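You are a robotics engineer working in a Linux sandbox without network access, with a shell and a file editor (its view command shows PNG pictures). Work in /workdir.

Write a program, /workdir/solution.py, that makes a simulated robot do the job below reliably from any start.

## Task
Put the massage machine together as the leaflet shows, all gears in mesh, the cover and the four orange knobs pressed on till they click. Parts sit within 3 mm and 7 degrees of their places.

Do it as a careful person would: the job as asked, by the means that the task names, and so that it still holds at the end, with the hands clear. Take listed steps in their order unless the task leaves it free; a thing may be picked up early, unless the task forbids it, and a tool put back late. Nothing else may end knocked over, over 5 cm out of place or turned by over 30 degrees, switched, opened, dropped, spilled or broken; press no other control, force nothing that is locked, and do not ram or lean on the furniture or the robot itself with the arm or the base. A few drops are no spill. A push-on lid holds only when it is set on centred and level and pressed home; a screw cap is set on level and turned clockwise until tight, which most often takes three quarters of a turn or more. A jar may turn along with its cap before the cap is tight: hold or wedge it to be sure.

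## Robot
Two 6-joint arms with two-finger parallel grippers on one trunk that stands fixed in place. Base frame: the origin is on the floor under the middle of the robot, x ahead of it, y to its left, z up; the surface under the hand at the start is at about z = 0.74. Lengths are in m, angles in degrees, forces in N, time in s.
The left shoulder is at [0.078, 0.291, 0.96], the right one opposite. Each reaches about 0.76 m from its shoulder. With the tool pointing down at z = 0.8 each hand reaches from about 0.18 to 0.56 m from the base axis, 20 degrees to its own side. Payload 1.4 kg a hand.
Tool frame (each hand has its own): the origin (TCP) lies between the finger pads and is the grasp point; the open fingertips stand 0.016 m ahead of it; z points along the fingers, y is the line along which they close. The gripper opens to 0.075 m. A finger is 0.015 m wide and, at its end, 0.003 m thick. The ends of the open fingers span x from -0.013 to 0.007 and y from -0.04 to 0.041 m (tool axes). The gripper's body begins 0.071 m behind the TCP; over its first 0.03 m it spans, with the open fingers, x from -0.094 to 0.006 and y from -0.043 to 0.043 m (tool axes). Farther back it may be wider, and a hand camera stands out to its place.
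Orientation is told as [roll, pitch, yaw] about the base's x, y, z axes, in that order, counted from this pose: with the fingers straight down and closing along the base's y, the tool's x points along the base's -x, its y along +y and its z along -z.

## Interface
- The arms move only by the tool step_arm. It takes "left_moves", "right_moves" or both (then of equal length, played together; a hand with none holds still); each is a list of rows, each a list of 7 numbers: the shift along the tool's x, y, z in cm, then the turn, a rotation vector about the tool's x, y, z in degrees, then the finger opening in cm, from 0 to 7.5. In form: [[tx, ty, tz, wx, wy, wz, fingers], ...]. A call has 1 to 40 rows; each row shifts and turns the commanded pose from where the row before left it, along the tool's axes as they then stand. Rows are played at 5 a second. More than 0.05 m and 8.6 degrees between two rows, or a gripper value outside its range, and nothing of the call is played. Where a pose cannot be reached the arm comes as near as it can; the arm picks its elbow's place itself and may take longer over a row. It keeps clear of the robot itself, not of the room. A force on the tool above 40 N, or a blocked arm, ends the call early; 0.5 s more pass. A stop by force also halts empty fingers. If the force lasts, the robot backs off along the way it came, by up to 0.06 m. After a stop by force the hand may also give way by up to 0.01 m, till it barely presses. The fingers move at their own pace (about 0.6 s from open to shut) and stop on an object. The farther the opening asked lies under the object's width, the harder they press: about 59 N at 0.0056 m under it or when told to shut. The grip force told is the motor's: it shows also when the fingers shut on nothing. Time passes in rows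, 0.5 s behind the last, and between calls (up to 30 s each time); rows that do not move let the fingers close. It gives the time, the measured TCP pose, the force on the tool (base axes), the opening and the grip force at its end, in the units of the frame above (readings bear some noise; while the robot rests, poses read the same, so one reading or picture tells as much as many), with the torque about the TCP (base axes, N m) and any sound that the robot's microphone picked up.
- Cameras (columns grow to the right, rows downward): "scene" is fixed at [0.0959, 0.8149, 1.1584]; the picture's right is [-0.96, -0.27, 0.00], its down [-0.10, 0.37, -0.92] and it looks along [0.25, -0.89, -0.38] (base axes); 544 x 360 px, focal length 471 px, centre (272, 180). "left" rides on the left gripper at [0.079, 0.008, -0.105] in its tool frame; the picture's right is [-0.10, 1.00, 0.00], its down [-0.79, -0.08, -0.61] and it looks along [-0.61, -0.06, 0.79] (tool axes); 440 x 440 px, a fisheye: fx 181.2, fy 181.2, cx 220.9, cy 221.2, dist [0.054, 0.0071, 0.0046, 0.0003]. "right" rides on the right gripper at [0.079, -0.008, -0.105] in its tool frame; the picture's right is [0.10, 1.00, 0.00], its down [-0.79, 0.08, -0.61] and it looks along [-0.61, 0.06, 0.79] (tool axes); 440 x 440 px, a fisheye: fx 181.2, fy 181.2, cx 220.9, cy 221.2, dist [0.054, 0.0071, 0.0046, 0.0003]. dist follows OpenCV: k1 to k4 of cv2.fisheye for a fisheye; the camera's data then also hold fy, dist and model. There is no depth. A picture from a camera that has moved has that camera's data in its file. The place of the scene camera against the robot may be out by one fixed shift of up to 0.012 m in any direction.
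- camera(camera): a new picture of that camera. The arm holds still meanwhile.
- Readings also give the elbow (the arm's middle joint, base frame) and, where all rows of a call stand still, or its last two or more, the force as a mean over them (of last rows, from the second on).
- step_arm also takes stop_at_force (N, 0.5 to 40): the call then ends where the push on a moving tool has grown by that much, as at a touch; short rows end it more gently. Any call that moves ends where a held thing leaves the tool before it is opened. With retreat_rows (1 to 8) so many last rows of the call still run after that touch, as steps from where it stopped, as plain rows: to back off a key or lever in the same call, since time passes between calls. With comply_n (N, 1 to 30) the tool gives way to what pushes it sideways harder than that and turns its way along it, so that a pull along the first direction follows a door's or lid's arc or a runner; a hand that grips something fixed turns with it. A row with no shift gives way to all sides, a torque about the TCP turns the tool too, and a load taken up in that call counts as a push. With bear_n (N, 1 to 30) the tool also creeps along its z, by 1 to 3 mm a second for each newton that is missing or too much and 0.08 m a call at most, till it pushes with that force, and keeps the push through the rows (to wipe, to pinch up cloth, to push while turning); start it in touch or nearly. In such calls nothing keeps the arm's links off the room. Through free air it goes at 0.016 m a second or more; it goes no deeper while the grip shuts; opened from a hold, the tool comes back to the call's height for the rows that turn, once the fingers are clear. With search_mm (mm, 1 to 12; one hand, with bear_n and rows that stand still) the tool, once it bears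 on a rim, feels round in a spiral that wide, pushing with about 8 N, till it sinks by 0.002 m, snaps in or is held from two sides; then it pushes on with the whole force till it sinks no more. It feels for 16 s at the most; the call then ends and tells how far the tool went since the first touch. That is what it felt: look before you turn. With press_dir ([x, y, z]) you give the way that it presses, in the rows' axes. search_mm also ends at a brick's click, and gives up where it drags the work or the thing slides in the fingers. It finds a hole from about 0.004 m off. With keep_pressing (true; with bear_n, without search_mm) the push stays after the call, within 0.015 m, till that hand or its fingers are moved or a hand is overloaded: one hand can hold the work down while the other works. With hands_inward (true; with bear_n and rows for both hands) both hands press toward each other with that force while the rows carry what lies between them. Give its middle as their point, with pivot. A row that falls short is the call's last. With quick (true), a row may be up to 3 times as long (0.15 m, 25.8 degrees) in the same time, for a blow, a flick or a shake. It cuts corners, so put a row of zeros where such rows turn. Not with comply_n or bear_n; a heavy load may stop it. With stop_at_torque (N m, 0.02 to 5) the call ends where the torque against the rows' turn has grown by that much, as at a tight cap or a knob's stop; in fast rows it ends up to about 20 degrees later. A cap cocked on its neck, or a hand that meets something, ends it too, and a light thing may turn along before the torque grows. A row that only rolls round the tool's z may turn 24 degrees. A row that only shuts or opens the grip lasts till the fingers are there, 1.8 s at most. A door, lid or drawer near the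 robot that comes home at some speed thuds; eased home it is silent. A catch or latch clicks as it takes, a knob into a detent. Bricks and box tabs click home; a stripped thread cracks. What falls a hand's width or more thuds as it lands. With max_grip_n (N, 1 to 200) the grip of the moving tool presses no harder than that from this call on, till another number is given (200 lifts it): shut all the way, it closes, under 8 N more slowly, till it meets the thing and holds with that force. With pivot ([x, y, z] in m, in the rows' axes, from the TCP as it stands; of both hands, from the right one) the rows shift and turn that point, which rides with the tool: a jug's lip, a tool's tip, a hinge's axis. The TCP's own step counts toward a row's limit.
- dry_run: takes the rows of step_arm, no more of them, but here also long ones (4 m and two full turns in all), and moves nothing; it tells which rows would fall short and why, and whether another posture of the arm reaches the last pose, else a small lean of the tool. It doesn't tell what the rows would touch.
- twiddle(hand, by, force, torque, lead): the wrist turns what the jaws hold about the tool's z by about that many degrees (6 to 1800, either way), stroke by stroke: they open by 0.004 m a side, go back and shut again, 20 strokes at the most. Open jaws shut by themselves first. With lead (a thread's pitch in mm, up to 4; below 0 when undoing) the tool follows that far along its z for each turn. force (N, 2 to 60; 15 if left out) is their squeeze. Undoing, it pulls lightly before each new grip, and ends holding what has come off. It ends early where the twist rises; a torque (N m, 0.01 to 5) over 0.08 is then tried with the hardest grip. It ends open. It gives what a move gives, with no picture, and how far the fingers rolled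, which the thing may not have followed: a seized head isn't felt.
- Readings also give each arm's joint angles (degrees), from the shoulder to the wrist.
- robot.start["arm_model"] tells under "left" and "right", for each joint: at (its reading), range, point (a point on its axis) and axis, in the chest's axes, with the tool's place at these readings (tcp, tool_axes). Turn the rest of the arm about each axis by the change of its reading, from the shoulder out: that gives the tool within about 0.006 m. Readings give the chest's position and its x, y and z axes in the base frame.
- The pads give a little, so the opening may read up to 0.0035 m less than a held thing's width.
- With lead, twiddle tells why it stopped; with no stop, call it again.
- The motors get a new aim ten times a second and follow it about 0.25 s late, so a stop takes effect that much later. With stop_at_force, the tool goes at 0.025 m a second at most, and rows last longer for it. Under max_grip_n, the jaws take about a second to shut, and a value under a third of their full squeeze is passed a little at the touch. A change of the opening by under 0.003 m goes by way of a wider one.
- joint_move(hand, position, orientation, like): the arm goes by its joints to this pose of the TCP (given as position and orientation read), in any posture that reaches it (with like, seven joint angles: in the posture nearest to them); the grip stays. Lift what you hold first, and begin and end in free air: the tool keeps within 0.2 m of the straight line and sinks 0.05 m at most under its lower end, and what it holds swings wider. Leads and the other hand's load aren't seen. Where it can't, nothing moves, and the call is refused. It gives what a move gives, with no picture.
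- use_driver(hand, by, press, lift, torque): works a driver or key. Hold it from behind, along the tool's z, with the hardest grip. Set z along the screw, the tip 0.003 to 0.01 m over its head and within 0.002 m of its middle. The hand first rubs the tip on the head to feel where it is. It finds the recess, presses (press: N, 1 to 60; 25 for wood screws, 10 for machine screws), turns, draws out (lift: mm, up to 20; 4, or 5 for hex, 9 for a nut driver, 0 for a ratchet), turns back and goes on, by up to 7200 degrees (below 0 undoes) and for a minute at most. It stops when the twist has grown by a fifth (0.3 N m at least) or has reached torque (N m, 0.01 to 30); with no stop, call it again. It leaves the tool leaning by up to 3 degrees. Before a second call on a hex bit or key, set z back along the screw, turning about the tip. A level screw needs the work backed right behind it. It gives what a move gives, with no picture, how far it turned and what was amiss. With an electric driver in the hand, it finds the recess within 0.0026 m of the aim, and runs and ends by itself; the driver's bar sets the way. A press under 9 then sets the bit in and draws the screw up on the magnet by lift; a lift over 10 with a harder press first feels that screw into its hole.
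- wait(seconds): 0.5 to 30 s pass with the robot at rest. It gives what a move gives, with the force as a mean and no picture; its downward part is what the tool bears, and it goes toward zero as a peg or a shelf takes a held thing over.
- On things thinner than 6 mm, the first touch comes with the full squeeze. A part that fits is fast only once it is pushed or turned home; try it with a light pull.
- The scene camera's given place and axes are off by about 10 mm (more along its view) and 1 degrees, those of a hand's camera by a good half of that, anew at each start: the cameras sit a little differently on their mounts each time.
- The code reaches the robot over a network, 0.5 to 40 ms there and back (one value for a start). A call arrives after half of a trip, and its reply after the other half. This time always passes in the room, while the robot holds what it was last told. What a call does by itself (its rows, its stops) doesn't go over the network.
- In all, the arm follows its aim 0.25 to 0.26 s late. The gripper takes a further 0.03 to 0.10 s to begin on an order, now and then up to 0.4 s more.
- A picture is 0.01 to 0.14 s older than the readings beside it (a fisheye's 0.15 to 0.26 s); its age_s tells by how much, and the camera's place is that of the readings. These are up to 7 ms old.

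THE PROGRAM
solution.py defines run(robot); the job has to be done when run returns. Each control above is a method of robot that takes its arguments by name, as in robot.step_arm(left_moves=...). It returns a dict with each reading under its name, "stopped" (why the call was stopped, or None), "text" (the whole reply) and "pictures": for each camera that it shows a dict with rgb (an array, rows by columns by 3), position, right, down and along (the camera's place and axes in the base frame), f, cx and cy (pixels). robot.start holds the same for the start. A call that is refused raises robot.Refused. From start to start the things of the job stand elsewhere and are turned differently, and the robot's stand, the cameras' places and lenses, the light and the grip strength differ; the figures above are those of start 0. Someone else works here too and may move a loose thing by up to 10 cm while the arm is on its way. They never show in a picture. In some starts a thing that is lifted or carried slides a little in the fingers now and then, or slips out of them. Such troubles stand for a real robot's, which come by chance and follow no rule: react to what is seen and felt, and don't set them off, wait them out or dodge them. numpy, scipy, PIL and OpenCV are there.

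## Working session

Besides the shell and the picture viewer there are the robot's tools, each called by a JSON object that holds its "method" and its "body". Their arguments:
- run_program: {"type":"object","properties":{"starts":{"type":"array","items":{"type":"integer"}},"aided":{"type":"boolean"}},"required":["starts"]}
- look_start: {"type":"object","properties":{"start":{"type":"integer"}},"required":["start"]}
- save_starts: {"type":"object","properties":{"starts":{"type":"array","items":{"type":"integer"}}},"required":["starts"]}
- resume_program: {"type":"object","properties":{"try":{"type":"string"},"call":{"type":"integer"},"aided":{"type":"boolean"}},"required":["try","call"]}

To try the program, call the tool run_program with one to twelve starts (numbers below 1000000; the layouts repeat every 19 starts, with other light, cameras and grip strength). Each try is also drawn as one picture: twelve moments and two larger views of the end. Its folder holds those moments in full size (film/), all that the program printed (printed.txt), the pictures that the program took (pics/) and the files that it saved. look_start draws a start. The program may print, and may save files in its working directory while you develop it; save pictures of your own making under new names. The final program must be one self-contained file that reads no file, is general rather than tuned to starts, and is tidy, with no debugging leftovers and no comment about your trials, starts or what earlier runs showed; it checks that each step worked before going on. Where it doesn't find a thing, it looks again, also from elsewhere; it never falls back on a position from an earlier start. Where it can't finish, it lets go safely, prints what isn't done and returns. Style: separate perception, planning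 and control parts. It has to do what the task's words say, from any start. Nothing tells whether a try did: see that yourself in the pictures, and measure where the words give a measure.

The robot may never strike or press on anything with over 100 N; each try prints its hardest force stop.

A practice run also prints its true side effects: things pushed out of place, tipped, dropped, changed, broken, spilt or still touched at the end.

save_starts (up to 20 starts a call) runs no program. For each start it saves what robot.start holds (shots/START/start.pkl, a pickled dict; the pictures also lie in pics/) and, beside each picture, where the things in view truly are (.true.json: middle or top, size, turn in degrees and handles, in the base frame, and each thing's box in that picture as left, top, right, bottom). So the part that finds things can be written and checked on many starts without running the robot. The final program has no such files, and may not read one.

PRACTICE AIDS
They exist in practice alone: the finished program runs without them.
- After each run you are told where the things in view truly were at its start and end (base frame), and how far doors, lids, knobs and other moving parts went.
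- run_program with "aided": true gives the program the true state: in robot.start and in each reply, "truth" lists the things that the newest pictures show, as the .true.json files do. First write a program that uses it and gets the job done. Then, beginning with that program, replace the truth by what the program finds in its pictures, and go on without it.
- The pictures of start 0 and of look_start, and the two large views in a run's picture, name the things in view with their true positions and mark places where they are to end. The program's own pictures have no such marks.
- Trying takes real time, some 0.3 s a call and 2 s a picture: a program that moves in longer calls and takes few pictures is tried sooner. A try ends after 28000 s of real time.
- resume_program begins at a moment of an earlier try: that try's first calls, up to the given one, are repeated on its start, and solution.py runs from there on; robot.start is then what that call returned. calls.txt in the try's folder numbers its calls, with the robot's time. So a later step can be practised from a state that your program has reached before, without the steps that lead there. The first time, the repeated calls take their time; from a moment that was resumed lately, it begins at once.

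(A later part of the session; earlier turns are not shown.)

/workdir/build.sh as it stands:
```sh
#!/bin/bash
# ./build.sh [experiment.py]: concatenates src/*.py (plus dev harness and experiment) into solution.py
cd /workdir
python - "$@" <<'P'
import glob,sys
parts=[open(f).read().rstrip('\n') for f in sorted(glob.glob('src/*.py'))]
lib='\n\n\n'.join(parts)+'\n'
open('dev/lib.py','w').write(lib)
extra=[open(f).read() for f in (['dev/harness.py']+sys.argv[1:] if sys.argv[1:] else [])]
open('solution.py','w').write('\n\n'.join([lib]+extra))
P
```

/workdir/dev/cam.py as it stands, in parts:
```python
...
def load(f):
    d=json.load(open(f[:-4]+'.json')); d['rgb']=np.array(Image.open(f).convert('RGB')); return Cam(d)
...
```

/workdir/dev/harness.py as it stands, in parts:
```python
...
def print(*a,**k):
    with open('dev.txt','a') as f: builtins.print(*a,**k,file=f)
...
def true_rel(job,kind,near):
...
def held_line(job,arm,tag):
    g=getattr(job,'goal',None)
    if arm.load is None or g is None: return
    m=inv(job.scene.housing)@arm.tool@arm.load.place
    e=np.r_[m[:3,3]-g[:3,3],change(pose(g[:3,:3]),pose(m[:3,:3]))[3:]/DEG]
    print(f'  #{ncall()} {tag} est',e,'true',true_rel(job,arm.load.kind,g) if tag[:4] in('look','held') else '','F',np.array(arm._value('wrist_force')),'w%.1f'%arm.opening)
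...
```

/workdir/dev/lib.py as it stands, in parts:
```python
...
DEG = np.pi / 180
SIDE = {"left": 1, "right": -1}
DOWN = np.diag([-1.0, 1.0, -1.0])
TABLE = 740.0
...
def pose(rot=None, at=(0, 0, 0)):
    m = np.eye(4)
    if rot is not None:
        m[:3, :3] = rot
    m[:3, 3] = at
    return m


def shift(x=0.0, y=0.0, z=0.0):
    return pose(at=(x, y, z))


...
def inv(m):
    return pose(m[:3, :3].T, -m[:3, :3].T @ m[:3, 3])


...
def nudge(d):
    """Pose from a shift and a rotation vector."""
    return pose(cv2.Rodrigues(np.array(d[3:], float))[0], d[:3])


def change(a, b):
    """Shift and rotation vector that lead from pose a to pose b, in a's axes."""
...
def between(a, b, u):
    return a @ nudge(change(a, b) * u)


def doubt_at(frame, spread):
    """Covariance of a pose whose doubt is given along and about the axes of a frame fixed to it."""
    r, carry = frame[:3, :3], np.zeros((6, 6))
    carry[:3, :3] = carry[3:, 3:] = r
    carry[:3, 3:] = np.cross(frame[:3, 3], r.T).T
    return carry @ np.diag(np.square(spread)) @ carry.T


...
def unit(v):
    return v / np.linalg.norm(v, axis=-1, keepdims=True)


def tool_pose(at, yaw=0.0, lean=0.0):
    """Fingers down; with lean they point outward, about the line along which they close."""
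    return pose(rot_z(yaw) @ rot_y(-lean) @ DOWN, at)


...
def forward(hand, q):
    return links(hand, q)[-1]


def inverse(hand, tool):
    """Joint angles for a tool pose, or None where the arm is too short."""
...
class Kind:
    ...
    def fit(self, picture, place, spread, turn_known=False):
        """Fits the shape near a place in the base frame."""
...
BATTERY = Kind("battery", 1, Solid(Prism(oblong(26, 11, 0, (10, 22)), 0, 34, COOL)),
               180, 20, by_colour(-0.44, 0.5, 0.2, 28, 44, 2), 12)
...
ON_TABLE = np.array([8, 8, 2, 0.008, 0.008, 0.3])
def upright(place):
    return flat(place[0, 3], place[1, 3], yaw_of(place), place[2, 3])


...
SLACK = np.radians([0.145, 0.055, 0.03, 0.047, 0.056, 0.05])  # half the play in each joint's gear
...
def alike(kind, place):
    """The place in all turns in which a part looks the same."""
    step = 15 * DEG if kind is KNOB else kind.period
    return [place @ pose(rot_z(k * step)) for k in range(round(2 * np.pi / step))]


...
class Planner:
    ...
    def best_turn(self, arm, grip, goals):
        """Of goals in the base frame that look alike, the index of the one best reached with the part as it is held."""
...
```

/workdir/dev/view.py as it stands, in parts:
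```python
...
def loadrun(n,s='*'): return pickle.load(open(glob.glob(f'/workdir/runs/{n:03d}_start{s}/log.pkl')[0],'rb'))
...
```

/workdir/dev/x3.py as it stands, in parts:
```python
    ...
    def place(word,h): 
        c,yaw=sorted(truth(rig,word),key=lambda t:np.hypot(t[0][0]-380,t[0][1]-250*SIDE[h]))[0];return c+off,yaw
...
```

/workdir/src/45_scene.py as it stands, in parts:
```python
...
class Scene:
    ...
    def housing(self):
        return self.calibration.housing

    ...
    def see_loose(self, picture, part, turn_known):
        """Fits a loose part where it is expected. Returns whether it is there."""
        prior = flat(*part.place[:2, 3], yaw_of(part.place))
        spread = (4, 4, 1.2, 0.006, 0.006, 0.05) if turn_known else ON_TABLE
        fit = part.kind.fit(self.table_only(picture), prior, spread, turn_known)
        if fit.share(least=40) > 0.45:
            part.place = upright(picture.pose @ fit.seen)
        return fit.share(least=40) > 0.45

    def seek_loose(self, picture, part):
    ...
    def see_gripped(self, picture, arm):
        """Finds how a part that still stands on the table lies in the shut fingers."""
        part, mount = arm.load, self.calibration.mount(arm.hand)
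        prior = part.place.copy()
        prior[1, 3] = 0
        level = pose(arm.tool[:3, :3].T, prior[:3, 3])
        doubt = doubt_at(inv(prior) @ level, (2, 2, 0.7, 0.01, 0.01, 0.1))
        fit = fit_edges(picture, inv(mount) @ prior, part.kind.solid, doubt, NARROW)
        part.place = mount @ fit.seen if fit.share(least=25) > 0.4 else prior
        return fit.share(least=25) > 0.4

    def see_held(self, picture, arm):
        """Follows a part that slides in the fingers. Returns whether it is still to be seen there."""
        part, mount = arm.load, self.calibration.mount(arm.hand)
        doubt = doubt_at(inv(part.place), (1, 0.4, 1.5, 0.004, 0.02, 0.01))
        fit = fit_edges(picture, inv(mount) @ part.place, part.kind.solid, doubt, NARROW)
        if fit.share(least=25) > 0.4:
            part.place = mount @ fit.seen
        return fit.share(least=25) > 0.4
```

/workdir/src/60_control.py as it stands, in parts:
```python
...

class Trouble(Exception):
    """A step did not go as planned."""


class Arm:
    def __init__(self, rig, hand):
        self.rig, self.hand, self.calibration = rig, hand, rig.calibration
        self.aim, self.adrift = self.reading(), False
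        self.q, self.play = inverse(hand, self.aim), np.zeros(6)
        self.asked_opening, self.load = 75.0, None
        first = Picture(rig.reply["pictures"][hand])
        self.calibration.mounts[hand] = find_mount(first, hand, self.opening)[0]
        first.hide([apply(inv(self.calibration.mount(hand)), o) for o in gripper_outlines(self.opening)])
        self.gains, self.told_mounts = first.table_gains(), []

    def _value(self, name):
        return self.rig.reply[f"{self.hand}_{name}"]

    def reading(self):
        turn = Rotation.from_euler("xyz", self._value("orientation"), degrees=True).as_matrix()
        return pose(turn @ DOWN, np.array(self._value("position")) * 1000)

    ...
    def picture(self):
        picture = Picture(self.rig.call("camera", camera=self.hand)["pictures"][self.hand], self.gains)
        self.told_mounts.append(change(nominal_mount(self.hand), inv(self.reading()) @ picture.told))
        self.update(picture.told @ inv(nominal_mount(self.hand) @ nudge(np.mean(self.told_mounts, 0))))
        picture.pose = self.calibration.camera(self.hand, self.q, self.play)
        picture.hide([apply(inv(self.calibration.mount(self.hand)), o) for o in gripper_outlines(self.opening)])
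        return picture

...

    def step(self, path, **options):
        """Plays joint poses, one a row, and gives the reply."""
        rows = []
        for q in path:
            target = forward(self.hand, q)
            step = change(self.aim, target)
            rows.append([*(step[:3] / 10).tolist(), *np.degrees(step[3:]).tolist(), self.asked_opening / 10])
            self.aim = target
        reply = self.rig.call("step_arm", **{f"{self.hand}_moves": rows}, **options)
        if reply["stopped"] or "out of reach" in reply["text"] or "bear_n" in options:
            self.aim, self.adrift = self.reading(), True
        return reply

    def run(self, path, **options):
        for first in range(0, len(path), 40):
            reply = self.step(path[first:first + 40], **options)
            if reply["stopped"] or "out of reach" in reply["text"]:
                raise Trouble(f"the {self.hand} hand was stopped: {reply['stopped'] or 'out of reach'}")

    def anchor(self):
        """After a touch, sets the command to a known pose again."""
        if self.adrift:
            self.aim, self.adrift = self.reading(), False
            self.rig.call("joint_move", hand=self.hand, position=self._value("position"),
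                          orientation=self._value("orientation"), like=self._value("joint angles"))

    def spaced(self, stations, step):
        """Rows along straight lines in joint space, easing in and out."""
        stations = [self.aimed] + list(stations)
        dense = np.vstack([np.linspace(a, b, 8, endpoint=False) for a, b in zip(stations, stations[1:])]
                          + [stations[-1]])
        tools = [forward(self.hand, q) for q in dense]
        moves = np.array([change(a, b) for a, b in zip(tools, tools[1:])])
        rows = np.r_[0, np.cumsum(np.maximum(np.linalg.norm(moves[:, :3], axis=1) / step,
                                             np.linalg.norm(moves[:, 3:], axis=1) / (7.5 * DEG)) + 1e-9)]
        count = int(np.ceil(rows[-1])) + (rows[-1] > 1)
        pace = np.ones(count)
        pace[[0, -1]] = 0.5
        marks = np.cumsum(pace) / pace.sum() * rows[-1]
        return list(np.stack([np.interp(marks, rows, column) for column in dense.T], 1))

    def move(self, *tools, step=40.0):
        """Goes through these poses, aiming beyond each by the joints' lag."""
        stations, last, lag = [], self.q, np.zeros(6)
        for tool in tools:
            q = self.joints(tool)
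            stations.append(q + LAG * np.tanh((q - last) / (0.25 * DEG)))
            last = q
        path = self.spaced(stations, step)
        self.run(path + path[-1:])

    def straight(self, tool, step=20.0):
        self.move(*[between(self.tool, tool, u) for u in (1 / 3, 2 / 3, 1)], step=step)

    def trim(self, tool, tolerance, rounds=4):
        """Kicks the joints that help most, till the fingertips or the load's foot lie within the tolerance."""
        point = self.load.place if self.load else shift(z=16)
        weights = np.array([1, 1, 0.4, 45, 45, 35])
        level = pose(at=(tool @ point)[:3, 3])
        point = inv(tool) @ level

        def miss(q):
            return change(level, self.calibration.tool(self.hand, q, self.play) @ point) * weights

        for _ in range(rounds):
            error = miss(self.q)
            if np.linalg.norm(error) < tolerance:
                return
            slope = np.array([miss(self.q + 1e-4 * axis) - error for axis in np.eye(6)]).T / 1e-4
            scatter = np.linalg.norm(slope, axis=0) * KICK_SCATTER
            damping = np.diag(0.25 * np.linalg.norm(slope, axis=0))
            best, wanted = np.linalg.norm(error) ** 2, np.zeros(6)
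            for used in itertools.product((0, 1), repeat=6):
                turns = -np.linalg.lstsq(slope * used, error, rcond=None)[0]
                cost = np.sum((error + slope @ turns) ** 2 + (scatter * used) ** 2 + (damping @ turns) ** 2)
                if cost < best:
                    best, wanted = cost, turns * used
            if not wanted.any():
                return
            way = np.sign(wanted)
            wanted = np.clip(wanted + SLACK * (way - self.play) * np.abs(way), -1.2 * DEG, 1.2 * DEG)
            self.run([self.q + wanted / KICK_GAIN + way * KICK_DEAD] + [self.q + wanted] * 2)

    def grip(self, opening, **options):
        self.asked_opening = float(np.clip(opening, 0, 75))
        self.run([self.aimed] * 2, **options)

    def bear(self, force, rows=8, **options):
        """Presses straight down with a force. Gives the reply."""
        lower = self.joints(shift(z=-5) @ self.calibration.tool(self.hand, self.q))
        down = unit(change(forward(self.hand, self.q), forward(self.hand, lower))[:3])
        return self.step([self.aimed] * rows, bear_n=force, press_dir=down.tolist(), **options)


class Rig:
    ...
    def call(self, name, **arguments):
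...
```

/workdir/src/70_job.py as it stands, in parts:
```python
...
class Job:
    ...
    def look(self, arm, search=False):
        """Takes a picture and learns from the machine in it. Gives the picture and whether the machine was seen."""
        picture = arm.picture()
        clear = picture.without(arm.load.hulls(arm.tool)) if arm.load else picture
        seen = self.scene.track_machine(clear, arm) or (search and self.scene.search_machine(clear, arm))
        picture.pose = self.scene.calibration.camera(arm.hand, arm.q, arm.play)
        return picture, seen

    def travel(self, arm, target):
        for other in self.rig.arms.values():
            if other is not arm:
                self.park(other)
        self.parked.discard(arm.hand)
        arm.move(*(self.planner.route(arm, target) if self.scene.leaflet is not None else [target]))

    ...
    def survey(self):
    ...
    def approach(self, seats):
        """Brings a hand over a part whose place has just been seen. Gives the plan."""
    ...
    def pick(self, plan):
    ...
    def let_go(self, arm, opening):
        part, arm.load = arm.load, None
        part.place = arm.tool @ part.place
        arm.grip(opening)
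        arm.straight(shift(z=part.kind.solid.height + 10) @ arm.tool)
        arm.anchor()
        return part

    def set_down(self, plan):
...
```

```bash
cd /workdir; export OMP_NUM_THREADS=1 OPENBLAS_NUM_THREADS=1; cat > dev/lags.py <<'E'
from view import *
def rd(r,h): return pose(Rotation.from_euler('xyz',r[h+'_orientation'],degrees=True).as_matrix()@DOWN,np.array(r[h+'_position'])*1e3)
def calls(L):
    "yields (index,hand,kwargs,q before,q after,commanded joint path incl. start,reply)"
    aim={h:rd(L[0][2],h) for h in SIDE};last=L[0][2]
    for i,(n,k,r) in enumerate(L[1:],1):
        if n=='joint_move':
            h=k['hand'];a0=aim[h];aim[h]=rd({h+'_orientation':k['orientation'],h+'_position':k['position']},h)
            yield i,h,dict(k,jm=1),inverse(h,rd(last,h)),inverse(h,rd(r,h)),np.array([inverse(h,a0),inverse(h,aim[h])]),r
        if n=='step_arm':
            for h in SIDE:
                if h+'_moves' in k:
                    P=[aim[h]]
                    for row in k[h+'_moves']: P.append(P[-1]@nudge(np.r_[np.array(row[:3])*10,np.radians(row[3:6])]))
                    aim[h]=rd(r,h) if ('bear_n' in k or r['stopped'] or 'out of reach' in r['text']) else P[-1]
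                    yield i,h,k,inverse(h,rd(last,h)),inverse(h,rd(r,h)),np.array([inverse(h,m) for m in P]),r
        if 'left_position' in r: last=r
E
cat > tmp/t5.py <<'E'
import sys;sys.path.insert(0,'dev')
from lags import *
L,N=loadrun(14,3)
for i,h,k,q0,q1,P,r in calls(L):
    if 56<=i<=125: print(i,h[0],'JM' if 'jm' in k else 'B ' if 'bear_n' in k else '%2d'%(len(P)-1),'dq',(q1-q0)/DEG,'lag',(P[-1]-q1)/DEG,*(['kick',(P[1]-q0)/DEG] if len(P)==4 and np.allclose(P[2],P[3]) else []))
E
python tmp/t5.py | sed 's/  */ /g'
```

```text
57 l 6 dq [ 0.03 4.59 4.69 -8.78 -0.01 -0.74] lag [-0.03 1. 0.26 -0.6 0.42 -0.47]
59 l 2 dq [ 0.01 1.67 0.19 -1.74 0.19 -0.13] lag [ 0.03 0.82 0.24 -0.68 0.36 -0.61]
60 l 2 dq [-0.04 -0.01 0.06 -0.04 -0.01 -0.16] lag [ 0.07 0.83 0.18 -0.63 0.37 -0.45]
62 l 5 dq [ 0.08 -1.78 -2.84 5.26 -0.04 0.02] lag [ 0.1 -1.52 -0.27 0.54 -0. -0.04]
63 l 8 dq [ -7.12 -18.78 25.48 -6.1 -0.17 -16.05] lag [-0.23 -0.1 -0.03 -0.22 0.05 -0.24]
65 l 3 dq [ 0.05 -0.87 0.04 0.02 -0.5 0.08] lag [-0.07 -0.34 -0.03 -0.01 -0.04 -0.08] kick [-0.02 -2.83 0.01 0.01 -1.81 0.01]
66 l 5 dq [-0.27 3.99 2.61 -6.19 0.31 -0.15] lag [-0.01 0.45 0.32 -0.4 0.2 -0.44]
68 l 3 dq [ 0.07 -0.05 0.01 0.13 -0.46 -0.54] lag [-0.08 -0.33 -0.01 -0.11 0.16 0.25] kick [-0.01 -1.63 0.01 0.02 -1.24 -1.17]
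69 l 3 dq [-0.03 -0.1 0.11 -0. 0.25 0.51] lag [ 0.03 -0.23 -0.11 0. 0.01 -0.16] kick [ 0. -1.57 0. -0. 1.16 1.3 ]
70 l 3 dq [ 0.08 0.03 0.27 -0.3 0. 0.02] lag [-0.08 -0.4 -0.27 0.3 -0. -0.02] kick [ 0. -1.63 0. -0. 0. -0. ]
71 l 3 dq [ 0.04 -0.06 0.13 -0.1 0.02 -0.54] lag [-0.04 -0.47 -0.13 -0.05 -0.02 0.23] kick [ 0. -1.85 0. -0.91 0. -1.19]
73 l B dq [-0.12 1.81 1.05 -3.78 -0.03 0.01] lag [ 0.08 -2.28 -1.17 3.73 0.01 0.21]
75 l 2 dq [-0.03 -0.02 0.02 0.03 0.11 0.32] lag [ 0.03 0.02 -0.02 -0.03 -0.11 -0.32]
76 l 5 dq [ 0.32 -4.5 -3.35 8.21 -0.03 0.08] lag [-0.09 -1.63 -1.33 1.91 -0.04 -0.24]
77 l JM dq [-0.15 0.11 -0.05 -0.15 0.07 0.05] lag [ 0.15 -0.11 0.05 0.15 -0.07 -0.05]
79 l 13 dq [ 59.96 -34.99 16.28 18.46 1.31 -62.33] lag [ 0.29 -0.99 0.59 0.79 0.06 -0.37]
80 r 11 dq [ 32.39 45.68 -33.63 -12.36 0.9 -18.15] lag [ 0.3 0.79 -0.44 -0.28 0. -0.35]
82 r 5 dq [ 0.11 4.43 0.87 -5.29 0.05 -0.91] lag [ 0.34 0.72 0.56 -0.66 0.01 -0.39]
84 r 2 dq [ 0.04 0.95 1.07 -1.92 -0. -0.04] lag [ 0.24 0.56 0.73 -0.81 -0.01 -0.06]
85 r 3 dq [-0.11 -0.01 -0. 0.45 0.68 0.01] lag [ 0.11 0.01 0. -0.24 -0.12 -0.01] kick [ 0. -0. 0. 1.05 1.79 -0. ]
86 r 2 dq [ 0.01 0. -0.01 0. 0. -0.01] lag [ 0.09 0. 0.01 -0.24 -0.12 0.01]
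88 r 4 dq [-0.01 -2.68 -1.84 4.81 -0.02 0.01] lag [-0.02 -1.08 -0.53 0.57 -0.03 0.05]
89 r 13 dq [ 39.06 0.77 -9.72 7.06 1.03 -63.09] lag [ 0.4 0.93 -0.01 -0.05 -0.37 -0.29]
91 r 2 dq [-0.01 2.21 -0.08 -1.14 0.11 0.16] lag [ 0.06 0.43 0.09 -0.63 -0.04 0.17]
93 r 3 dq [ 0.03 0.01 -0.12 0.19 0.19 -0.32] lag [-0.03 -0.3 -0.17 -0. -0.05 0.14] kick [ 0. -1.57 -0.29 0.19 0.97 -0.88]
94 r 3 dq [-0.03 -0.02 0.13 -0.39 0.03 0.62] lag [ 0.03 -0.25 -0.13 0.14 -0.03 -0.11] kick [ 0. -1.49 -0. -1.16 0. 1.68]
95 r 3 dq [ 0.09 -0.09 0.15 -0.12 -0.07 -0.29] lag [-0.09 -0.2 -0.15 0.12 0.07 0.09] kick [ 0. -1.51 -0. 0. -0. -0.89]
96 r 3 dq [-0.16 -0.06 0.44 -0.25 -0.19 0.06] lag [ 0.16 -0.22 -0.44 0.25 0.05 -0.06] kick [ 0. -1.5 -0. 0. -0.89 0. ]
98 r B dq [ 0.17 0.9 1.13 -2.66 -0.09 -0.1 ] lag [-0.01 -1.12 -1.57 2.91 0.14 0.04]
100 r 2 dq [ 0.03 0.07 0.06 -0.35 0.02 -0.04] lag [-0.03 -0.07 -0.06 0.35 -0.02 0.04]
101 r 4 dq [-0.21 -1.32 -2.05 4.32 0.02 0.15] lag [ 0.06 -1.78 -1.16 1.39 0.03 -0.01]
102 r JM dq [ 0.05 -0.05 0.2 -0.14 0. -0.05] lag [-0.05 0.05 -0.2 0.14 -0. 0.05]
104 r 16 dq [-71.18 -51.01 43.67 7.85 -2.68 81.64] lag [-0.29 -0.88 0.52 0.26 0.18 0.47]
105 l 11 dq [-33.52 40.45 -21.62 -26.33 5.83 63.98] lag [-0.05 0.89 -0.55 -0.54 0.25 0.28]
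107 l 5 dq [ 0.07 4.51 2.13 -6.85 0.29 1.36] lag [ 0.02 1.03 -0.02 -0.23 0.42 0.36]
109 l 2 dq [-0.01 1.33 0.49 -1.98 -0.09 -0.4 ] lag [-0.03 0.95 -0. -0.26 0.26 -0.19]
110 l 2 dq [ 0.06 -0.06 -0.05 0.18 -0.08 -0.05] lag [-0.09 1.01 0.05 -0.45 0.34 -0.15]
112 l 5 dq [ 0.09 -2.96 -2.11 5.28 -0.08 -0.06] lag [-0.08 -1.24 -0.22 0.55 0.13 0.09]
113 l 14 dq [-37.59 -13.99 14.59 -3.17 -5.8 -34.93] lag [-0.34 0.69 0.38 -0.71 -0.27 -0.09]
115 l 3 dq [-0.67 -0.1 -0.04 -0.15 -0.43 -0.62] lag [ 0.22 -0.03 0.16 -0.01 0.08 0.17] kick [-1.73 -0.13 0.12 -0.87 -1.27 -1.45]
116 l 4 dq [ 0.26 1.64 1.8 -3.25 -0.01 0.04] lag [ 0.14 0.71 0.27 -0.56 0.22 0.34]
118 l 3 dq [ 0.07 -0.22 -0.08 -0.33 0.65 -0.09] lag [-0.02 -0.3 0.21 0.08 -0.09 0.06] kick [ 0.06 -1.8 0.14 -1.05 1.81 -0.03]
119 l 3 dq [ 0.05 -0.01 0.04 0.41 -0.05 0.74] lag [-0.05 0.01 -0.04 -0.19 0.05 -0.22] kick [ 0. 0. 0. 1.07 -0. 1.71]
120 l 3 dq [-0.06 -0.05 0.03 -0.39 0.09 0.14] lag [ 0.06 0.05 -0.03 0.12 -0.09 -0.14] kick [ 0. 0. 0. -1.2 -0. -0. ]
122 l B dq [ 0.04 1.94 1.11 -3.28 -0.29 -0.05] lag [ 0.02 -1.89 -1.14 3.4 0.2 -0.1 ]
124 l 2 dq [ 0. 0.01 0.01 -0.02 0. 0. ] lag [ 0. -0.01 -0.01 0.02 0. 0. ]
125 l 4 dq [-0.15 -2.87 -2.05 5.44 0.13 -0.03] lag [ 0.1 -1.56 -0.96 1.32 -0.09 -0.04]
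```

```bash
cd /workdir; export OMP_NUM_THREADS=1 OPENBLAS_NUM_THREADS=1; cat > tmp/t5.py <<'E'
import sys;sys.path.insert(0,'dev')
from lags import *
L,N=loadrun(14,13)
for i,h,k,q0,q1,P,r in calls(L):
    if i>=44: print(i,h[0],q1/DEG,r[h+'_joint angles'],r[h+'_position'],r[h+'_orientation'],np.array(k[h+'_moves'][0]))
print(L[46][2]['text'][-500:])
for j in L[0][2]['arm_model']['right']['joints'] if 'joints' in L[0][2]['arm_model']['right'] else [L[0][2]['arm_model']['right']]: print(j)
E
python tmp/t5.py | cut -c1-700
cat > dev/x5.py <<'E'
def _run(robot):
    import re
    def rd(h): r=robot.start;return pose(Rotation.from_euler('xyz',r[h+'_orientation'],degrees=True).as_matrix()@DOWN,np.array(r[h+'_position'])*1e3)
    def dry(h,tools):
        rows=[];a=rd(h)
        for t in tools:
            s=change(a,t);rows.append([*(s[:3]/10).tolist(),*np.degrees(s[3:]).tolist(),5.0]);a=t
        return robot._r.dry_run(**{h+'_moves':rows})
    robot._r.step_arm(right_moves=[[0,-4,0,0,0,0,7.5]]*8)
    out=[]
    for z in (762,800,880):
      for heading in (-90,-45,0,45):
        for y in (-60,20,100,180,240,300,360,430):
            T=[tool_pose((330,max(y,100),900),heading*DEG)]+[tool_pose((x,y,z),heading*DEG) for x in range(320,80,-8)]
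            r=dry('left',T);out.append((z,heading,y,r['text']))
    pickle.dump(out,open('dry.pkl','wb'))
E
./build.sh dev/x5.py
```

```text
44 r [ 44.26  43.32  -0.24 -42.56   1.33 -43.76] [44.2, 43.3, 0.0, 89.8, 47.4, 88.6, 43.8] [0.3133, -0.0053, 0.7893] [0.6, 1.3, 0.5] [ 0. -0.  0.  0. -0.  0.  0.]
46 r [ 44.56  40.68   4.18 -47.08   1.88 -43.99] [44.6, 40.6, 0.0, 94.2, 42.9, 88.1, 44.0] [0.3096, -0.0037, 0.7897] [2.9, -0.3, 0.6] [ 0. -0.  0.  0.  0. -0.  0.]
48 r [ 44.44  40.43   4.14 -46.87   1.81 -43.87] [44.4, 40.5, 0.0, 94.1, 43.1, 88.2, 43.9] [0.3104, -0.0044, 0.7914] [2.9, -0.4, 0.6] [ 0.  -0.   0.  -0.  -0.  -0.   5.9]
right_wrist_force: [0.2, -4.4, 10.0]
right_mean force: [0.87, -0.45, 10.48]
right_torque: [-0.19, 0.0, 0.1]
right_grip_width: 0.0515
right_finger_force: 49.6
right_joint angles: [44.6, 40.6, 0.0, 94.2, 42.9, 88.1, 44.0]
right_elbow: [0.1972, -0.1648, 1.16]
right joints allow a turn about the tool's z of: [70.0, -170.0]
the right tool went since the first touch: [-0.0015, 0.0002, 0.0011]
chest position: [-0.0002, 0.0001, 0.96]
chest axes: [[1.0, 0.0, 0.0001], [0.0, 1.0, 0.0], [-0.0001, 0.0, 1.0]]
{'at': [16.4, 13.49, 0.0, 93.1, 72.89, 89.3, 16.19], 'range': [[-148.0, 173.0], [-88.0, 118.0], [0.0, 0.0], [2.0, 175.0], [-88.0, 88.0], [2.0, 178.0], [-118.0, 118.0]], 'point': [[0.06, -0.3, -0.0409], [0.0792, -0.2943, 0.0], [0.0792, -0.2943, 0.0], [0.1383, -0.2769, 0.2567], [0.38, -0.2058, 0.2443], [0.4185, -0.1945, 0.1706], [0.3808, -0.2052, 0.135]], 'axis': [[0.0, 0.0, 1.0], [-0.2823, 0.9593, 0.0], [0.0, 0.0, 0.0], [-0.2823, 0.9593, 0.0], [-0.2823, 0.9593, 0.0], [-0.9593, -0.2822, -0.0092], [0.0054, 0.0143, -0.9999]], 'slides': [False, False, False, False, False, False, False], 'tcp': [0.3375, -0.2035, 0.0038], 'tool_axes': [[-1.0, -0.0036, -0.0054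], [-0.0037, 0.9999, 0.0142], [0.0054, 0
```

{"method": "run_program", "body": {"starts": [3]}}

```text
start 3: the program ran to its end; ended at 3 s after 97 calls; force stops 0; side effects: none; picture: runs/015_start3/film.png
truly, at the start (base frame, m): machine housing middle [0.312, 0.049, 0.765], turned -88.0 degrees; gear motor middle [0.435, 0.051, 0.76], turned -83.0 degrees; battery pack middle [0.544, -0.244, 0.757], turned -5.0 degrees; idler gear middle [0.474, 0.216, 0.75], turned -73.0 degrees; drive gear middle [0.463, 0.127, 0.761], turned -75.0 degrees; kneading disc middle [0.352, 0.252, 0.751], turned -90.0 degrees; idler gear middle [0.445, -0.233, 0.75], turned -77.0 degrees; drive gear middle [0.458, -0.144, 0.761], turned -114.0 degrees; kneading disc middle [0.225, 0.304, 0.751], turned -17.0 degrees; massage knob middle [0.537, 0.279, 0.753], turned -67.0 degrees; massage knob middle [0.179, 0.14, 0.753], turned 106.0 degrees; massage knob middle [0.206, 0.213, 0.753], turned 65.0 degrees; massage knob middle [0.188, -0.021, 0.753], turned 20.0 degrees; machine cover middle [0.267, -0.185, 0.752], turned 4.0 degrees; machine leaflet middle [0.642, 0.023, 0.873], turned -84.0 degrees
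truly, at the end (base frame, m): machine housing middle [0.312, 0.049, 0.765], turned -88.0 degrees; gear motor middle [0.435, 0.051, 0.76], turned -83.0 degrees; battery pack middle [0.544, -0.244, 0.757], turned -5.0 degrees; idler gear middle [0.474, 0.216, 0.75], turned -73.0 degrees; drive gear middle [0.463, 0.127, 0.761], turned -75.0 degrees; kneading disc middle [0.352, 0.252, 0.751], turned -90.0 degrees; idler gear middle [0.445, -0.233, 0.75], turned -77.0 degrees; drive gear middle [0.458, -0.144, 0.761], turned -114.0 degrees; kneading disc middle [0.225, 0.304, 0.751], turned -17.0 degrees; massage knob middle [0.537, 0.279, 0.753], turned -67.0 degrees; massage knob middle [0.179, 0.14, 0.753], turned 106.0 degrees; massage knob middle [0.206, 0.213, 0.753], turned 65.0 degrees; massage knob middle [0.188, -0.021, 0.753], turned 20.0 degrees; machine cover middle [0.267, -0.185, 0.752], turned 4.0 degrees; green plug middle [0.409, -0.624, 0.748], turned 1.0 degrees; black plug middle [0.493, -0.626, 0.748], turned 1.0 degrees
```

```bash
cd /workdir; python - <<'E'
import pickle,re
o=pickle.load(open('runs/015_start3/dry.pkl','rb'))
print(o[5][3][:700])
import collections
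R=collections.defaultdict(list)
for z,h,y,t in o:
    m=re.search(r'row (\d+)[^;]*?: ([^;]*)',t)
    R[z,h].append((f"{320-8*(int(m[1])-2)}{'b' if 'body' in m[2] else 'o' if 'other' in m[2] else 'i' if 'itself' in m[2] else 'r'}" if m else '-'))
for k,v in R.items(): print(k,*v)
E
```

```text
left hand would fall short: row 14, 15, 16, 17, 18, 19, 20, 21, 22, 23, 24, 25, 26, 27, 28, 29, 30, 31 (row 14: the arm would meet the robot's body; short by 0.004 m and 0.0 degrees; no clear posture reaches the last pose from here)
(762, -90) 224b 224b 224b 224b 224b 224b 224b 224b
(762, -45) 208b 208b 208b 208b 208b 208b 208b 208b
(762, 0) 168b 160b 160b 168b 192b 200b 192b 160b
(762, 45) 208b 208b 208b 208b 208b 208b 208b 168b
(800, -90) 224b 224b 224b 224b 224b 224b 224b 224b
(800, -45) 208b 208b 208b 208b 208b 208b 208b 208b
(800, 0) 160b 160b 160b 160b 192b 208b 168b 160b
(800, 45) 208b 208b 208b 208b 208b 208b 208b 136b
(880, -90) - - - 104b 160b 184b 184b 208r
(880, -45) - - - 160b 184b 160b 168b 112b
(880, 0) - - - 104b 184b 216b 128b 96b
(880, 45) 120r 96r - 128b 168b 160b 192b -
```

```bash
cd /workdir; python - <<'E'
s=open('src/60_control.py').read()
a=s.index('LAG = ');b=s.index('class Trouble')
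s=s[:a]+'''LAGS = np.radians([[0.22, 1.1, 0.4, 0.55, 0.45, 0.38],  # how far each joint stops short, turning back ...
                   [0.22, 0.75, 0.35, 0.55, 0.45, 0.38]])  # ... and turning on
KICKED = (0, 3, 4, 5)  # the joints that answer well to a short kick
KICK_DEAD = np.radians([0.45, 0, 0, 0.3, 0.55, 0.25])  # a kick moves a joint only beyond this ...
KICK_GAIN = np.array([0.37, 1, 1, 0.42, 0.5, 0.45])  # ... and then by this share
KICK_SCATTER = 0.08 * DEG


'''+s[b:]
s=s.replace("self.asked_opening, self.load = 75.0, None","self.asked_opening, self.load, self.lags = 75.0, None, LAGS.copy()")
a=s.index('    def step(self');b=s.index('    def spaced')
s=s[:a]+'''    def step(self, path, **options):
        """Plays joint poses, one a row, and gives the reply."""
        rows = []
        for q in path:
            target = forward(self.hand, q)
            step = change(self.aim, target)
            rows.append([*(step[:3] / 10).tolist(), *np.degrees(step[3:]).tolist(), self.asked_opening / 10])
            self.aim = target
        reply = self.rig.call("step_arm", **{f"{self.hand}_moves": rows}, **options)
        if reply["stopped"] or "out of reach" in reply["text"] or "bear_n" in options:
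            self.anchor()
        return reply

    def run(self, path, **options):
        for first in range(0, len(path), 40):
            reply = self.step(path[first:first + 40], **options)
            if reply["stopped"] or "out of reach" in reply["text"]:
                raise Trouble(f"the {self.hand} hand was stopped: {reply['stopped'] or 'out of reach'}")

    def anchor(self):
        """Sets the command to where the arm stands."""
        self.aim = self.reading()
        self.rig.call("joint_move", hand=self.hand, position=self._value("position"),
                      orientation=self._value("orientation"), like=self._value("joint angles"))

'''+s[b:]
s=s.replace("self.aim, self.adrift = self.reading(), False","self.aim = self.reading()")
a=s.index('    def move(self');b=s.index('    def grip(')
s=s[:a]+'''    def move(self, *tools, step=40.0):
        """Goes through these poses, aiming beyond each by the joints' lag, and learns that lag anew."""
        stations, last, play, joints = [], self.q, self.play, np.arange(6)
        for tool in tools:
            q = self.joints(tool)
            play = np.clip(play + (q + SLACK * play - last) / (0.5 * SLACK), -1, 1)
            leg, last = q + SLACK * play - last, q + SLACK * play
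            stations.append(last + np.tanh(leg / (0.2 * DEG)) * self.lags[(leg > 0) * 1, joints])
        path, before = self.spaced(stations, step), self.q
        self.run(path + path[-1:])
        swung = ((self.q - before) * np.sign(leg) > 0.6 * DEG) & (np.abs(leg) > 0.2 * DEG)
        self.lags[(leg[swung] > 0) * 1, joints[swung]] = ((self.aimed - self.q) * np.sign(leg))[swung]

    def straight(self, tool, step=20.0):
        start = self.tool
        count = 1 + int(np.linalg.norm(change(start, tool)[:3]) / 15)
        self.move(*[between(start, tool, (k + 1) / count) for k in range(count)], step=step)

    def trim(self, tool, tolerance, rounds=3):
        """Kicks the joints that help most, till the fingertips or the load's foot lie within the tolerance."""
        level = pose(at=(tool @ (self.load.place if self.load else shift(z=16)))[:3, 3])

        def miss(q):
            return change(level, self.calibration.tool(self.hand, q, self.play) @ inv(tool) @ level) * (1, 1, 0, 20, 20, 30)

        for _ in range(rounds):
            error = miss(self.q)
            slope = np.array([miss(self.q + 1e-4 * axis) - error for axis in np.eye(6)]).T / 1e-4
            best, wanted = error @ error, np.zeros(6)
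            for count in (1, 2, 3):
                for joints in itertools.combinations(KICKED, count):
                    used = np.isin(range(6), joints)
                    turns = -np.linalg.lstsq(slope * used, error, rcond=None)[0] * used
                    cost = np.sum((error + slope @ turns) ** 2) + np.sum((slope * used * (KICK_SCATTER + 0.2 * np.abs(turns))) ** 2)
                    if cost < best:
                        best, wanted = cost, turns
            if error @ error < tolerance ** 2 or not wanted.any():
                return
            way = np.sign(wanted)
            wanted = np.clip(wanted + SLACK * (way - self.play) * np.abs(way), -1.2 * DEG, 1.2 * DEG)
            rest = np.where(way == 0, self.aimed, self.q + wanted)
            kick = np.where(way == 0, rest, self.q + wanted / KICK_GAIN + way * KICK_DEAD)
            self.run([kick, rest, np.where(np.arange(6) == 3, wanted + self.aimed, rest)])

'''+s[b:]
open('src/60_control.py','w').write(s)
s=open('src/70_job.py').read()
s=s.replace("        arm.anchor()\n","")
open('src/70_job.py','w').write(s)
s=open('src/45_scene.py').read()
s=s.replace("doubt = doubt_at(inv(prior) @ level, (2, 2, 0.7, 0.01, 0.01, 0.1))","doubt = doubt_at(inv(prior) @ level, (2, 2, 0.3, 0.01, 0.01, 0.1))")
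s=s.replace("spread = (4, 4, 1.2, 0.006, 0.006, 0.05) if turn_known else ON_TABLE","spread = (4, 4, 0.4, 0.006, 0.006, 0.05) if turn_known else ON_TABLE * (1, 1, 0.2, 1, 1, 1)")
s=s.replace("part.place = upright(picture.pose @ fit.seen)\n","part.place = upright(picture.pose @ fit.seen)\n            part.place[2, 3] = TABLE\n")
s=s.replace("doubt = doubt_at(inv(part.place), (1, 0.4, 1.5, 0.004, 0.02, 0.01))","doubt = doubt_at(inv(part.place), (0.4, 0.3, 0.2, 0.004, 0.02, 0.01))")
open('src/45_scene.py','w').write(s)
E
cat > dev/x6.py <<'E'
def _run(robot):
    job=Job(robot);job.survey();scene=job.scene;rng=np.random.default_rng(int(abs(scene.housing[0,3])*100))
    seats=job.steps[0];plan=job.approach(seats);job.pick(plan)
    while plan.stops: job.set_down(plan);plan=job.approach(seats);job.pick(plan)
    arm=job.rig.arms[plan.hand];part=arm.load;goals=alike(BATTERY,seats[0].goal())
    goal=job.goal=goals[job.planner.best_turn(arm,plan.grip,[scene.housing@g for g in goals])]
    def over(h,o=(0,0),tilt=(0,0)): return scene.housing@shift(o[0],o[1],h)@goal@nudge([0,0,0,tilt[0],tilt[1],0])@inv(part.place)
    def est(): return (inv(scene.housing)@arm.tool@part.place)[:3,3]-goal[:3,3]
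    job.travel(arm,over(52));p,_=job.look(arm);scene.see_held(p,arm)
    def wipe(offs,force):
        base=scene.calibration.tool(arm.hand,arm.aimed)
        lower=arm.joints(shift(z=-5)@scene.calibration.tool(arm.hand,arm.q));down=unit(change(forward(arm.hand,arm.q),forward(arm.hand,lower))[:3])
        arm.step([arm.joints(shift(a,b)@base) for a,b in offs],bear_n=force,press_dir=down.tolist())
    res=[]
    for k in range(15):
        mode='ABCDE'[k%5];a=rng.uniform(0,6.28);o=rng.uniform(1,2.2)*np.array([np.cos(a),np.sin(a)])
        print('TRIAL',k,mode,o)
        arm.straight(over(28,o))
        if mode=='D':
            s=np.array([rng.choice([-1,1]),1]);R=goal[:3,:3].T@np.array([-s[1]*7*DEG,s[0]*3.5*DEG,0])
            arm.straight(over(24,o-2.5*s,R));arm.straight(over(18,o-2.5*s,R));arm.trim(over(18,o-2.5*s,R),.6)
        elif mode=='E':
            t=forward(arm.hand,arm.joints(over(15,o)));arm.aim=t
            job.rig.call('joint_move',hand=arm.hand,position=(t[:3,3]/1e3).tolist(),orientation=Rotation.from_matrix(t[:3,:3]@DOWN).as_euler('xyz',degrees=True).tolist(),like=arm._value('joint angles'))
            print('  JM lag',(arm.aimed-arm.q)/DEG*10,est());arm.trim(over(15,o),.6)
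        else:
            arm.straight(over(15,o));arm.trim(over(15,o),.6)
        e0=est();arm.bear(3,rows=6);e1=est();p,_=job.look(arm);t1=true_rel(job,BATTERY,goal);T0=job.rig.reply['time'] if 'time' in job.rig.reply else 0;n=0
        if est()[2]>7.5 or mode=='D':
            if mode=='A': arm.bear(6,search_mm=11)
            if mode in'BE':
                for r in (4,7,10,13):
                    a=np.arange(1,15)/7*2*np.pi;wipe([(r*np.cos(x)*min(1,x/2),r*np.sin(x)*min(1,x/2)) for x in a]+[(0,0)]*2,3 if mode=='B' else 1.5);n+=1;held_line(job,arm,'wipe')
                    if est()[2]<7.5: break
            if mode=='C':
                for r in (1.5,2.5,3.5,4.5):
                    q=arm.q+np.array([0,1.5,.8,-1.2,0,0])*DEG
                    arm.run([q]+[q+np.array([0,0,0,np.cos(x)*.8,np.sin(x),0.7*np.sin(1.6*x)])*r*DEG for x in np.arange(14)*1.3]+[q]);arm.anchor();n+=1;held_line(job,arm,'wobble')
                    if est()[2]<7.5: break
            if mode=='D':
                d=scene.housing[:2,:2]@s
                wipe([d*u for u in (2,4,6,8,10,12,12,12)],2);held_line(job,arm,'slide')
                arm.straight(over(min(est()[2],10)-2,1.0*s,R*.4));held_line(job,arm,'level');arm.straight(over(4))
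            arm.bear(5)
        p,_=job.look(arm);t2=true_rel(job,BATTERY,goal);scene.see_held(p,arm)
        print('RESULT',mode,'aim',o,'pre',e0,'touch',e1,'true',t1,'end',t2,'n',n)
        try: arm.straight(over(max(est()[2]+8,20),est()[:2]))
        except Trouble as t: print(t);break
        arm.straight(over(42))
E
./build.sh dev/x6.py
```

```text
(no output)
```

{"method": "run_program", "body": {"starts": [3,5,13,8], "aided": true}}

```text
start 3: the program ran to its end; ended at 345 s after 244 calls; force stops 0; side effects: km battery is still touched; picture: runs/016_start3/film.png
truly, at the start (base frame, m): machine housing middle [0.312, 0.049, 0.765], turned -88.0 degrees; gear motor middle [0.435, 0.051, 0.76], turned -83.0 degrees; battery pack middle [0.544, -0.244, 0.757], turned -5.0 degrees; idler gear middle [0.474, 0.216, 0.75], turned -73.0 degrees; drive gear middle [0.463, 0.127, 0.761], turned -75.0 degrees; kneading disc middle [0.352, 0.252, 0.751], turned -90.0 degrees; idler gear middle [0.445, -0.233, 0.75], turned -77.0 degrees; drive gear middle [0.458, -0.144, 0.761], turned -114.0 degrees; kneading disc middle [0.225, 0.304, 0.751], turned -17.0 degrees; massage knob middle [0.537, 0.279, 0.753], turned -67.0 degrees; massage knob middle [0.179, 0.14, 0.753], turned 106.0 degrees; massage knob middle [0.206, 0.213, 0.753], turned 65.0 degrees; massage knob middle [0.188, -0.021, 0.753], turned 20.0 degrees; machine cover middle [0.267, -0.185, 0.752], turned 4.0 degrees; machine leaflet middle [0.642, 0.023, 0.873], turned -84.0 degrees
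truly, at the end (base frame, m): machine housing middle [0.311, 0.049, 0.765], turned -88.0 degrees; gear motor middle [0.435, 0.051, 0.76], turned -83.0 degrees; battery pack middle [0.269, 0.047, 0.808], turned 93.0 degrees; idler gear middle [0.474, 0.216, 0.75], turned -73.0 degrees; drive gear middle [0.463, 0.127, 0.761], turned -75.0 degrees; kneading disc middle [0.352, 0.252, 0.751], turned -90.0 degrees; idler gear middle [0.445, -0.233, 0.75], turned -77.0 degrees; drive gear middle [0.458, -0.144, 0.761], turned -114.0 degrees; kneading disc middle [0.225, 0.304, 0.751], turned -17.0 degrees; massage knob middle [0.537, 0.279, 0.753], turned -67.0 degrees; massage knob middle [0.179, 0.14, 0.753], turned 106.0 degrees; massage knob middle [0.206, 0.213, 0.753], turned 65.0 degrees; massage knob middle [0.188, -0.021, 0.753], turned 20.0 degrees; machine cover middle [0.267, -0.185, 0.752], turned 4.0 degrees; machine leaflet middle [0.642, 0.023, 0.873], turned -84.0 degrees

start 5: the program ran to its end; ended at 112 s after 84 calls; force stops 0; side effects: km battery is still touched; picture: runs/016_start5/film.png
truly, at the start (base frame, m): machine housing middle [0.345, 0.038, 0.765], turned -89.0 degrees; gear motor middle [0.556, 0.249, 0.76], turned 15.0 degrees; battery pack middle [0.552, -0.145, 0.757], turned -63.0 degrees; idler gear middle [0.492, 0.287, 0.75], turned -76.0 degrees; drive gear middle [0.49, 0.115, 0.761], turned -37.0 degrees; kneading disc middle [0.395, 0.309, 0.751], turned 100.0 degrees; idler gear middle [0.511, -0.235, 0.75], turned -158.0 degrees; drive gear middle [0.457, -0.121, 0.761], turned 1.0 degrees; kneading disc middle [0.264, 0.22, 0.751], turned -90.0 degrees; massage knob middle [0.22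, 0.142, 0.753], turned 160.0 degrees; massage knob middle [0.262, 0.302, 0.753], turned -34.0 degrees; massage knob middle [0.231, 0.079, 0.753], turned -49.0 degrees; massage knob middle [0.382, 0.213, 0.753], turned -113.0 degrees; machine cover middle [0.35, -0.289, 0.752], turned -2.0 degrees
truly, at the end (base frame, m): machine housing middle [0.345, 0.038, 0.765], turned -89.0 degrees; gear motor middle [0.556, 0.249, 0.76], turned 15.0 degrees; battery pack middle [0.304, 0.042, 0.775], turned -90.0 degrees; idler gear middle [0.492, 0.287, 0.75], turned -76.0 degrees; drive gear middle [0.49, 0.115, 0.761], turned -37.0 degrees; kneading disc middle [0.395, 0.309, 0.751], turned 100.0 degrees; idler gear middle [0.511, -0.235, 0.75], turned -158.0 degrees; drive gear middle [0.457, -0.121, 0.761], turned 1.0 degrees; kneading disc middle [0.264, 0.22, 0.751], turned -90.0 degrees; massage knob middle [0.22, 0.142, 0.753], turned 160.0 degrees; massage knob middle [0.262, 0.302, 0.753], turned -34.0 degrees; massage knob middle [0.231, 0.079, 0.753], turned -49.0 degrees; massage knob middle [0.382, 0.213, 0.753], turned -113.0 degrees; machine cover middle [0.35, -0.289, 0.752], turned -2.0 degrees; machine leaflet middle [0.699, 0.025, 0.873], turned -93.0 degrees
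CRASH

start 13: the program ran to its end; ended at 334 s after 250 calls; force stops 0; side effects: km battery is still touched; picture: runs/016_start13/film.png
truly, at the start (base frame, m): machine housing middle [0.361, -0.01, 0.765], turned -90.0 degrees; gear motor middle [0.545, 0.192, 0.76], turned 43.0 degrees; battery pack middle [0.494, -0.338, 0.757], turned -88.0 degrees; idler gear middle [0.498, -0.071, 0.75], turned 83.0 degrees; drive gear middle [0.509, 0.093, 0.761], turned -95.0 degrees; kneading disc middle [0.42, 0.329, 0.751], turned 179.0 degrees; idler gear middle [0.595, -0.289, 0.75], turned 113.0 degrees; drive gear middle [0.508, -0.163, 0.761], turned -35.0 degrees; kneading disc middle [0.257, 0.177, 0.751], turned -89.0 degrees; massage knob middle [0.339, 0.301, 0.753], turned -147.0 degrees; massage knob middle [0.382, 0.15, 0.753], turned -13.0 degrees; massage knob middle [0.226, -0.018, 0.753], turned -35.0 degrees; massage knob middle [0.248, -0.086, 0.753], turned 96.0 degrees; machine cover middle [0.324, -0.217, 0.752], turned -2.0 degrees; machine leaflet middle [0.697, 0.056, 0.873], turned -89.0 degrees
truly, at the end (base frame, m): machine housing middle [0.361, -0.01, 0.765], turned -90.0 degrees; gear motor middle [0.545, 0.192, 0.76], turned 43.0 degrees; battery pack middle [0.319, -0.009, 0.805], turned -90.0 degrees; idler gear middle [0.498, -0.071, 0.75], turned 83.0 degrees; drive gear middle [0.509, 0.093, 0.761], turned -95.0 degrees; kneading disc middle [0.42, 0.329, 0.751], turned 179.0 degrees; idler gear middle [0.595, -0.289, 0.75], turned 113.0 degrees; drive gear middle [0.508, -0.163, 0.761], turned -35.0 degrees; kneading disc middle [0.257, 0.177, 0.751], turned -89.0 degrees; massage knob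 middle [0.339, 0.301, 0.753], turned -147.0 degrees; massage knob middle [0.382, 0.15, 0.753], turned -13.0 degrees; massage knob middle [0.226, -0.018, 0.753], turned -35.0 degrees; massage knob middle [0.248, -0.086, 0.753], turned 96.0 degrees; machine cover middle [0.324, -0.217, 0.752], turned -2.0 degrees; machine leaflet middle [0.697, 0.056, 0.873], turned -89.0 degrees

start 8: the program ran to its end; ended at 259 s after 220 calls; force stops 0; side effects: km battery is still touched; picture: runs/016_start8/film.png
truly, at the start (base frame, m): machine housing middle [0.311, -0.06, 0.765], turned -90.0 degrees; gear motor middle [0.472, -0.017, 0.76], turned -95.0 degrees; battery pack middle [0.503, -0.251, 0.757], turned 111.0 degrees; idler gear middle [0.443, 0.209, 0.75], turned -81.0 degrees; drive gear middle [0.458, 0.115, 0.761], turned -32.0 degrees; kneading disc middle [0.338, 0.125, 0.751], turned -90.0 degrees; idler gear middle [0.506, -0.322, 0.75], turned 123.0 degrees; drive gear middle [0.466, -0.174, 0.761], turned -91.0 degrees; kneading disc middle [0.227, 0.135, 0.751], turned -102.0 degrees; massage knob middle [0.238, 0.24, 0.753], turned -2.0 degrees; massage knob middle [0.19, -0.021, 0.753], turned 100.0 degrees; massage knob middle [0.281, -0.206, 0.753], turned -147.0 degrees; massage knob middle [0.21, -0.328, 0.753], turned 80.0 degrees; machine cover middle [0.348, -0.371, 0.752], turned 73.0 degrees; green plug middle [0.409, -0.724, 0.748], turned 1.0 degrees; machine leaflet middle [0.639, 0.045, 0.873], turned -95.0 degrees
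truly, at the end (base frame, m): machine housing middle [0.311, -0.06, 0.765], turned -90.0 degrees; gear motor middle [0.472, -0.017, 0.76], turned -95.0 degrees; battery pack middle [0.268, -0.061, 0.799], turned 90.0 degrees; idler gear middle [0.443, 0.209, 0.75], turned -81.0 degrees; drive gear middle [0.458, 0.115, 0.761], turned -32.0 degrees; kneading disc middle [0.338, 0.125, 0.751], turned -90.0 degrees; idler gear middle [0.506, -0.322, 0.75], turned 123.0 degrees; drive gear middle [0.466, -0.174, 0.761], turned -91.0 degrees; kneading disc middle [0.227, 0.135, 0.751], turned -102.0 degrees; massage knob middle [0.238, 0.24, 0.753], turned -2.0 degrees; massage knob middle [0.19, -0.021, 0.753], turned 100.0 degrees; massage knob middle [0.281, -0.206, 0.753], turned -147.0 degrees; massage knob middle [0.21, -0.328, 0.753], turned 80.0 degrees; machine cover middle [0.348, -0.371, 0.752], turned 73.0 degrees; machine leaflet middle [0.639, 0.045, 0.873], turned -95.0 degrees
```

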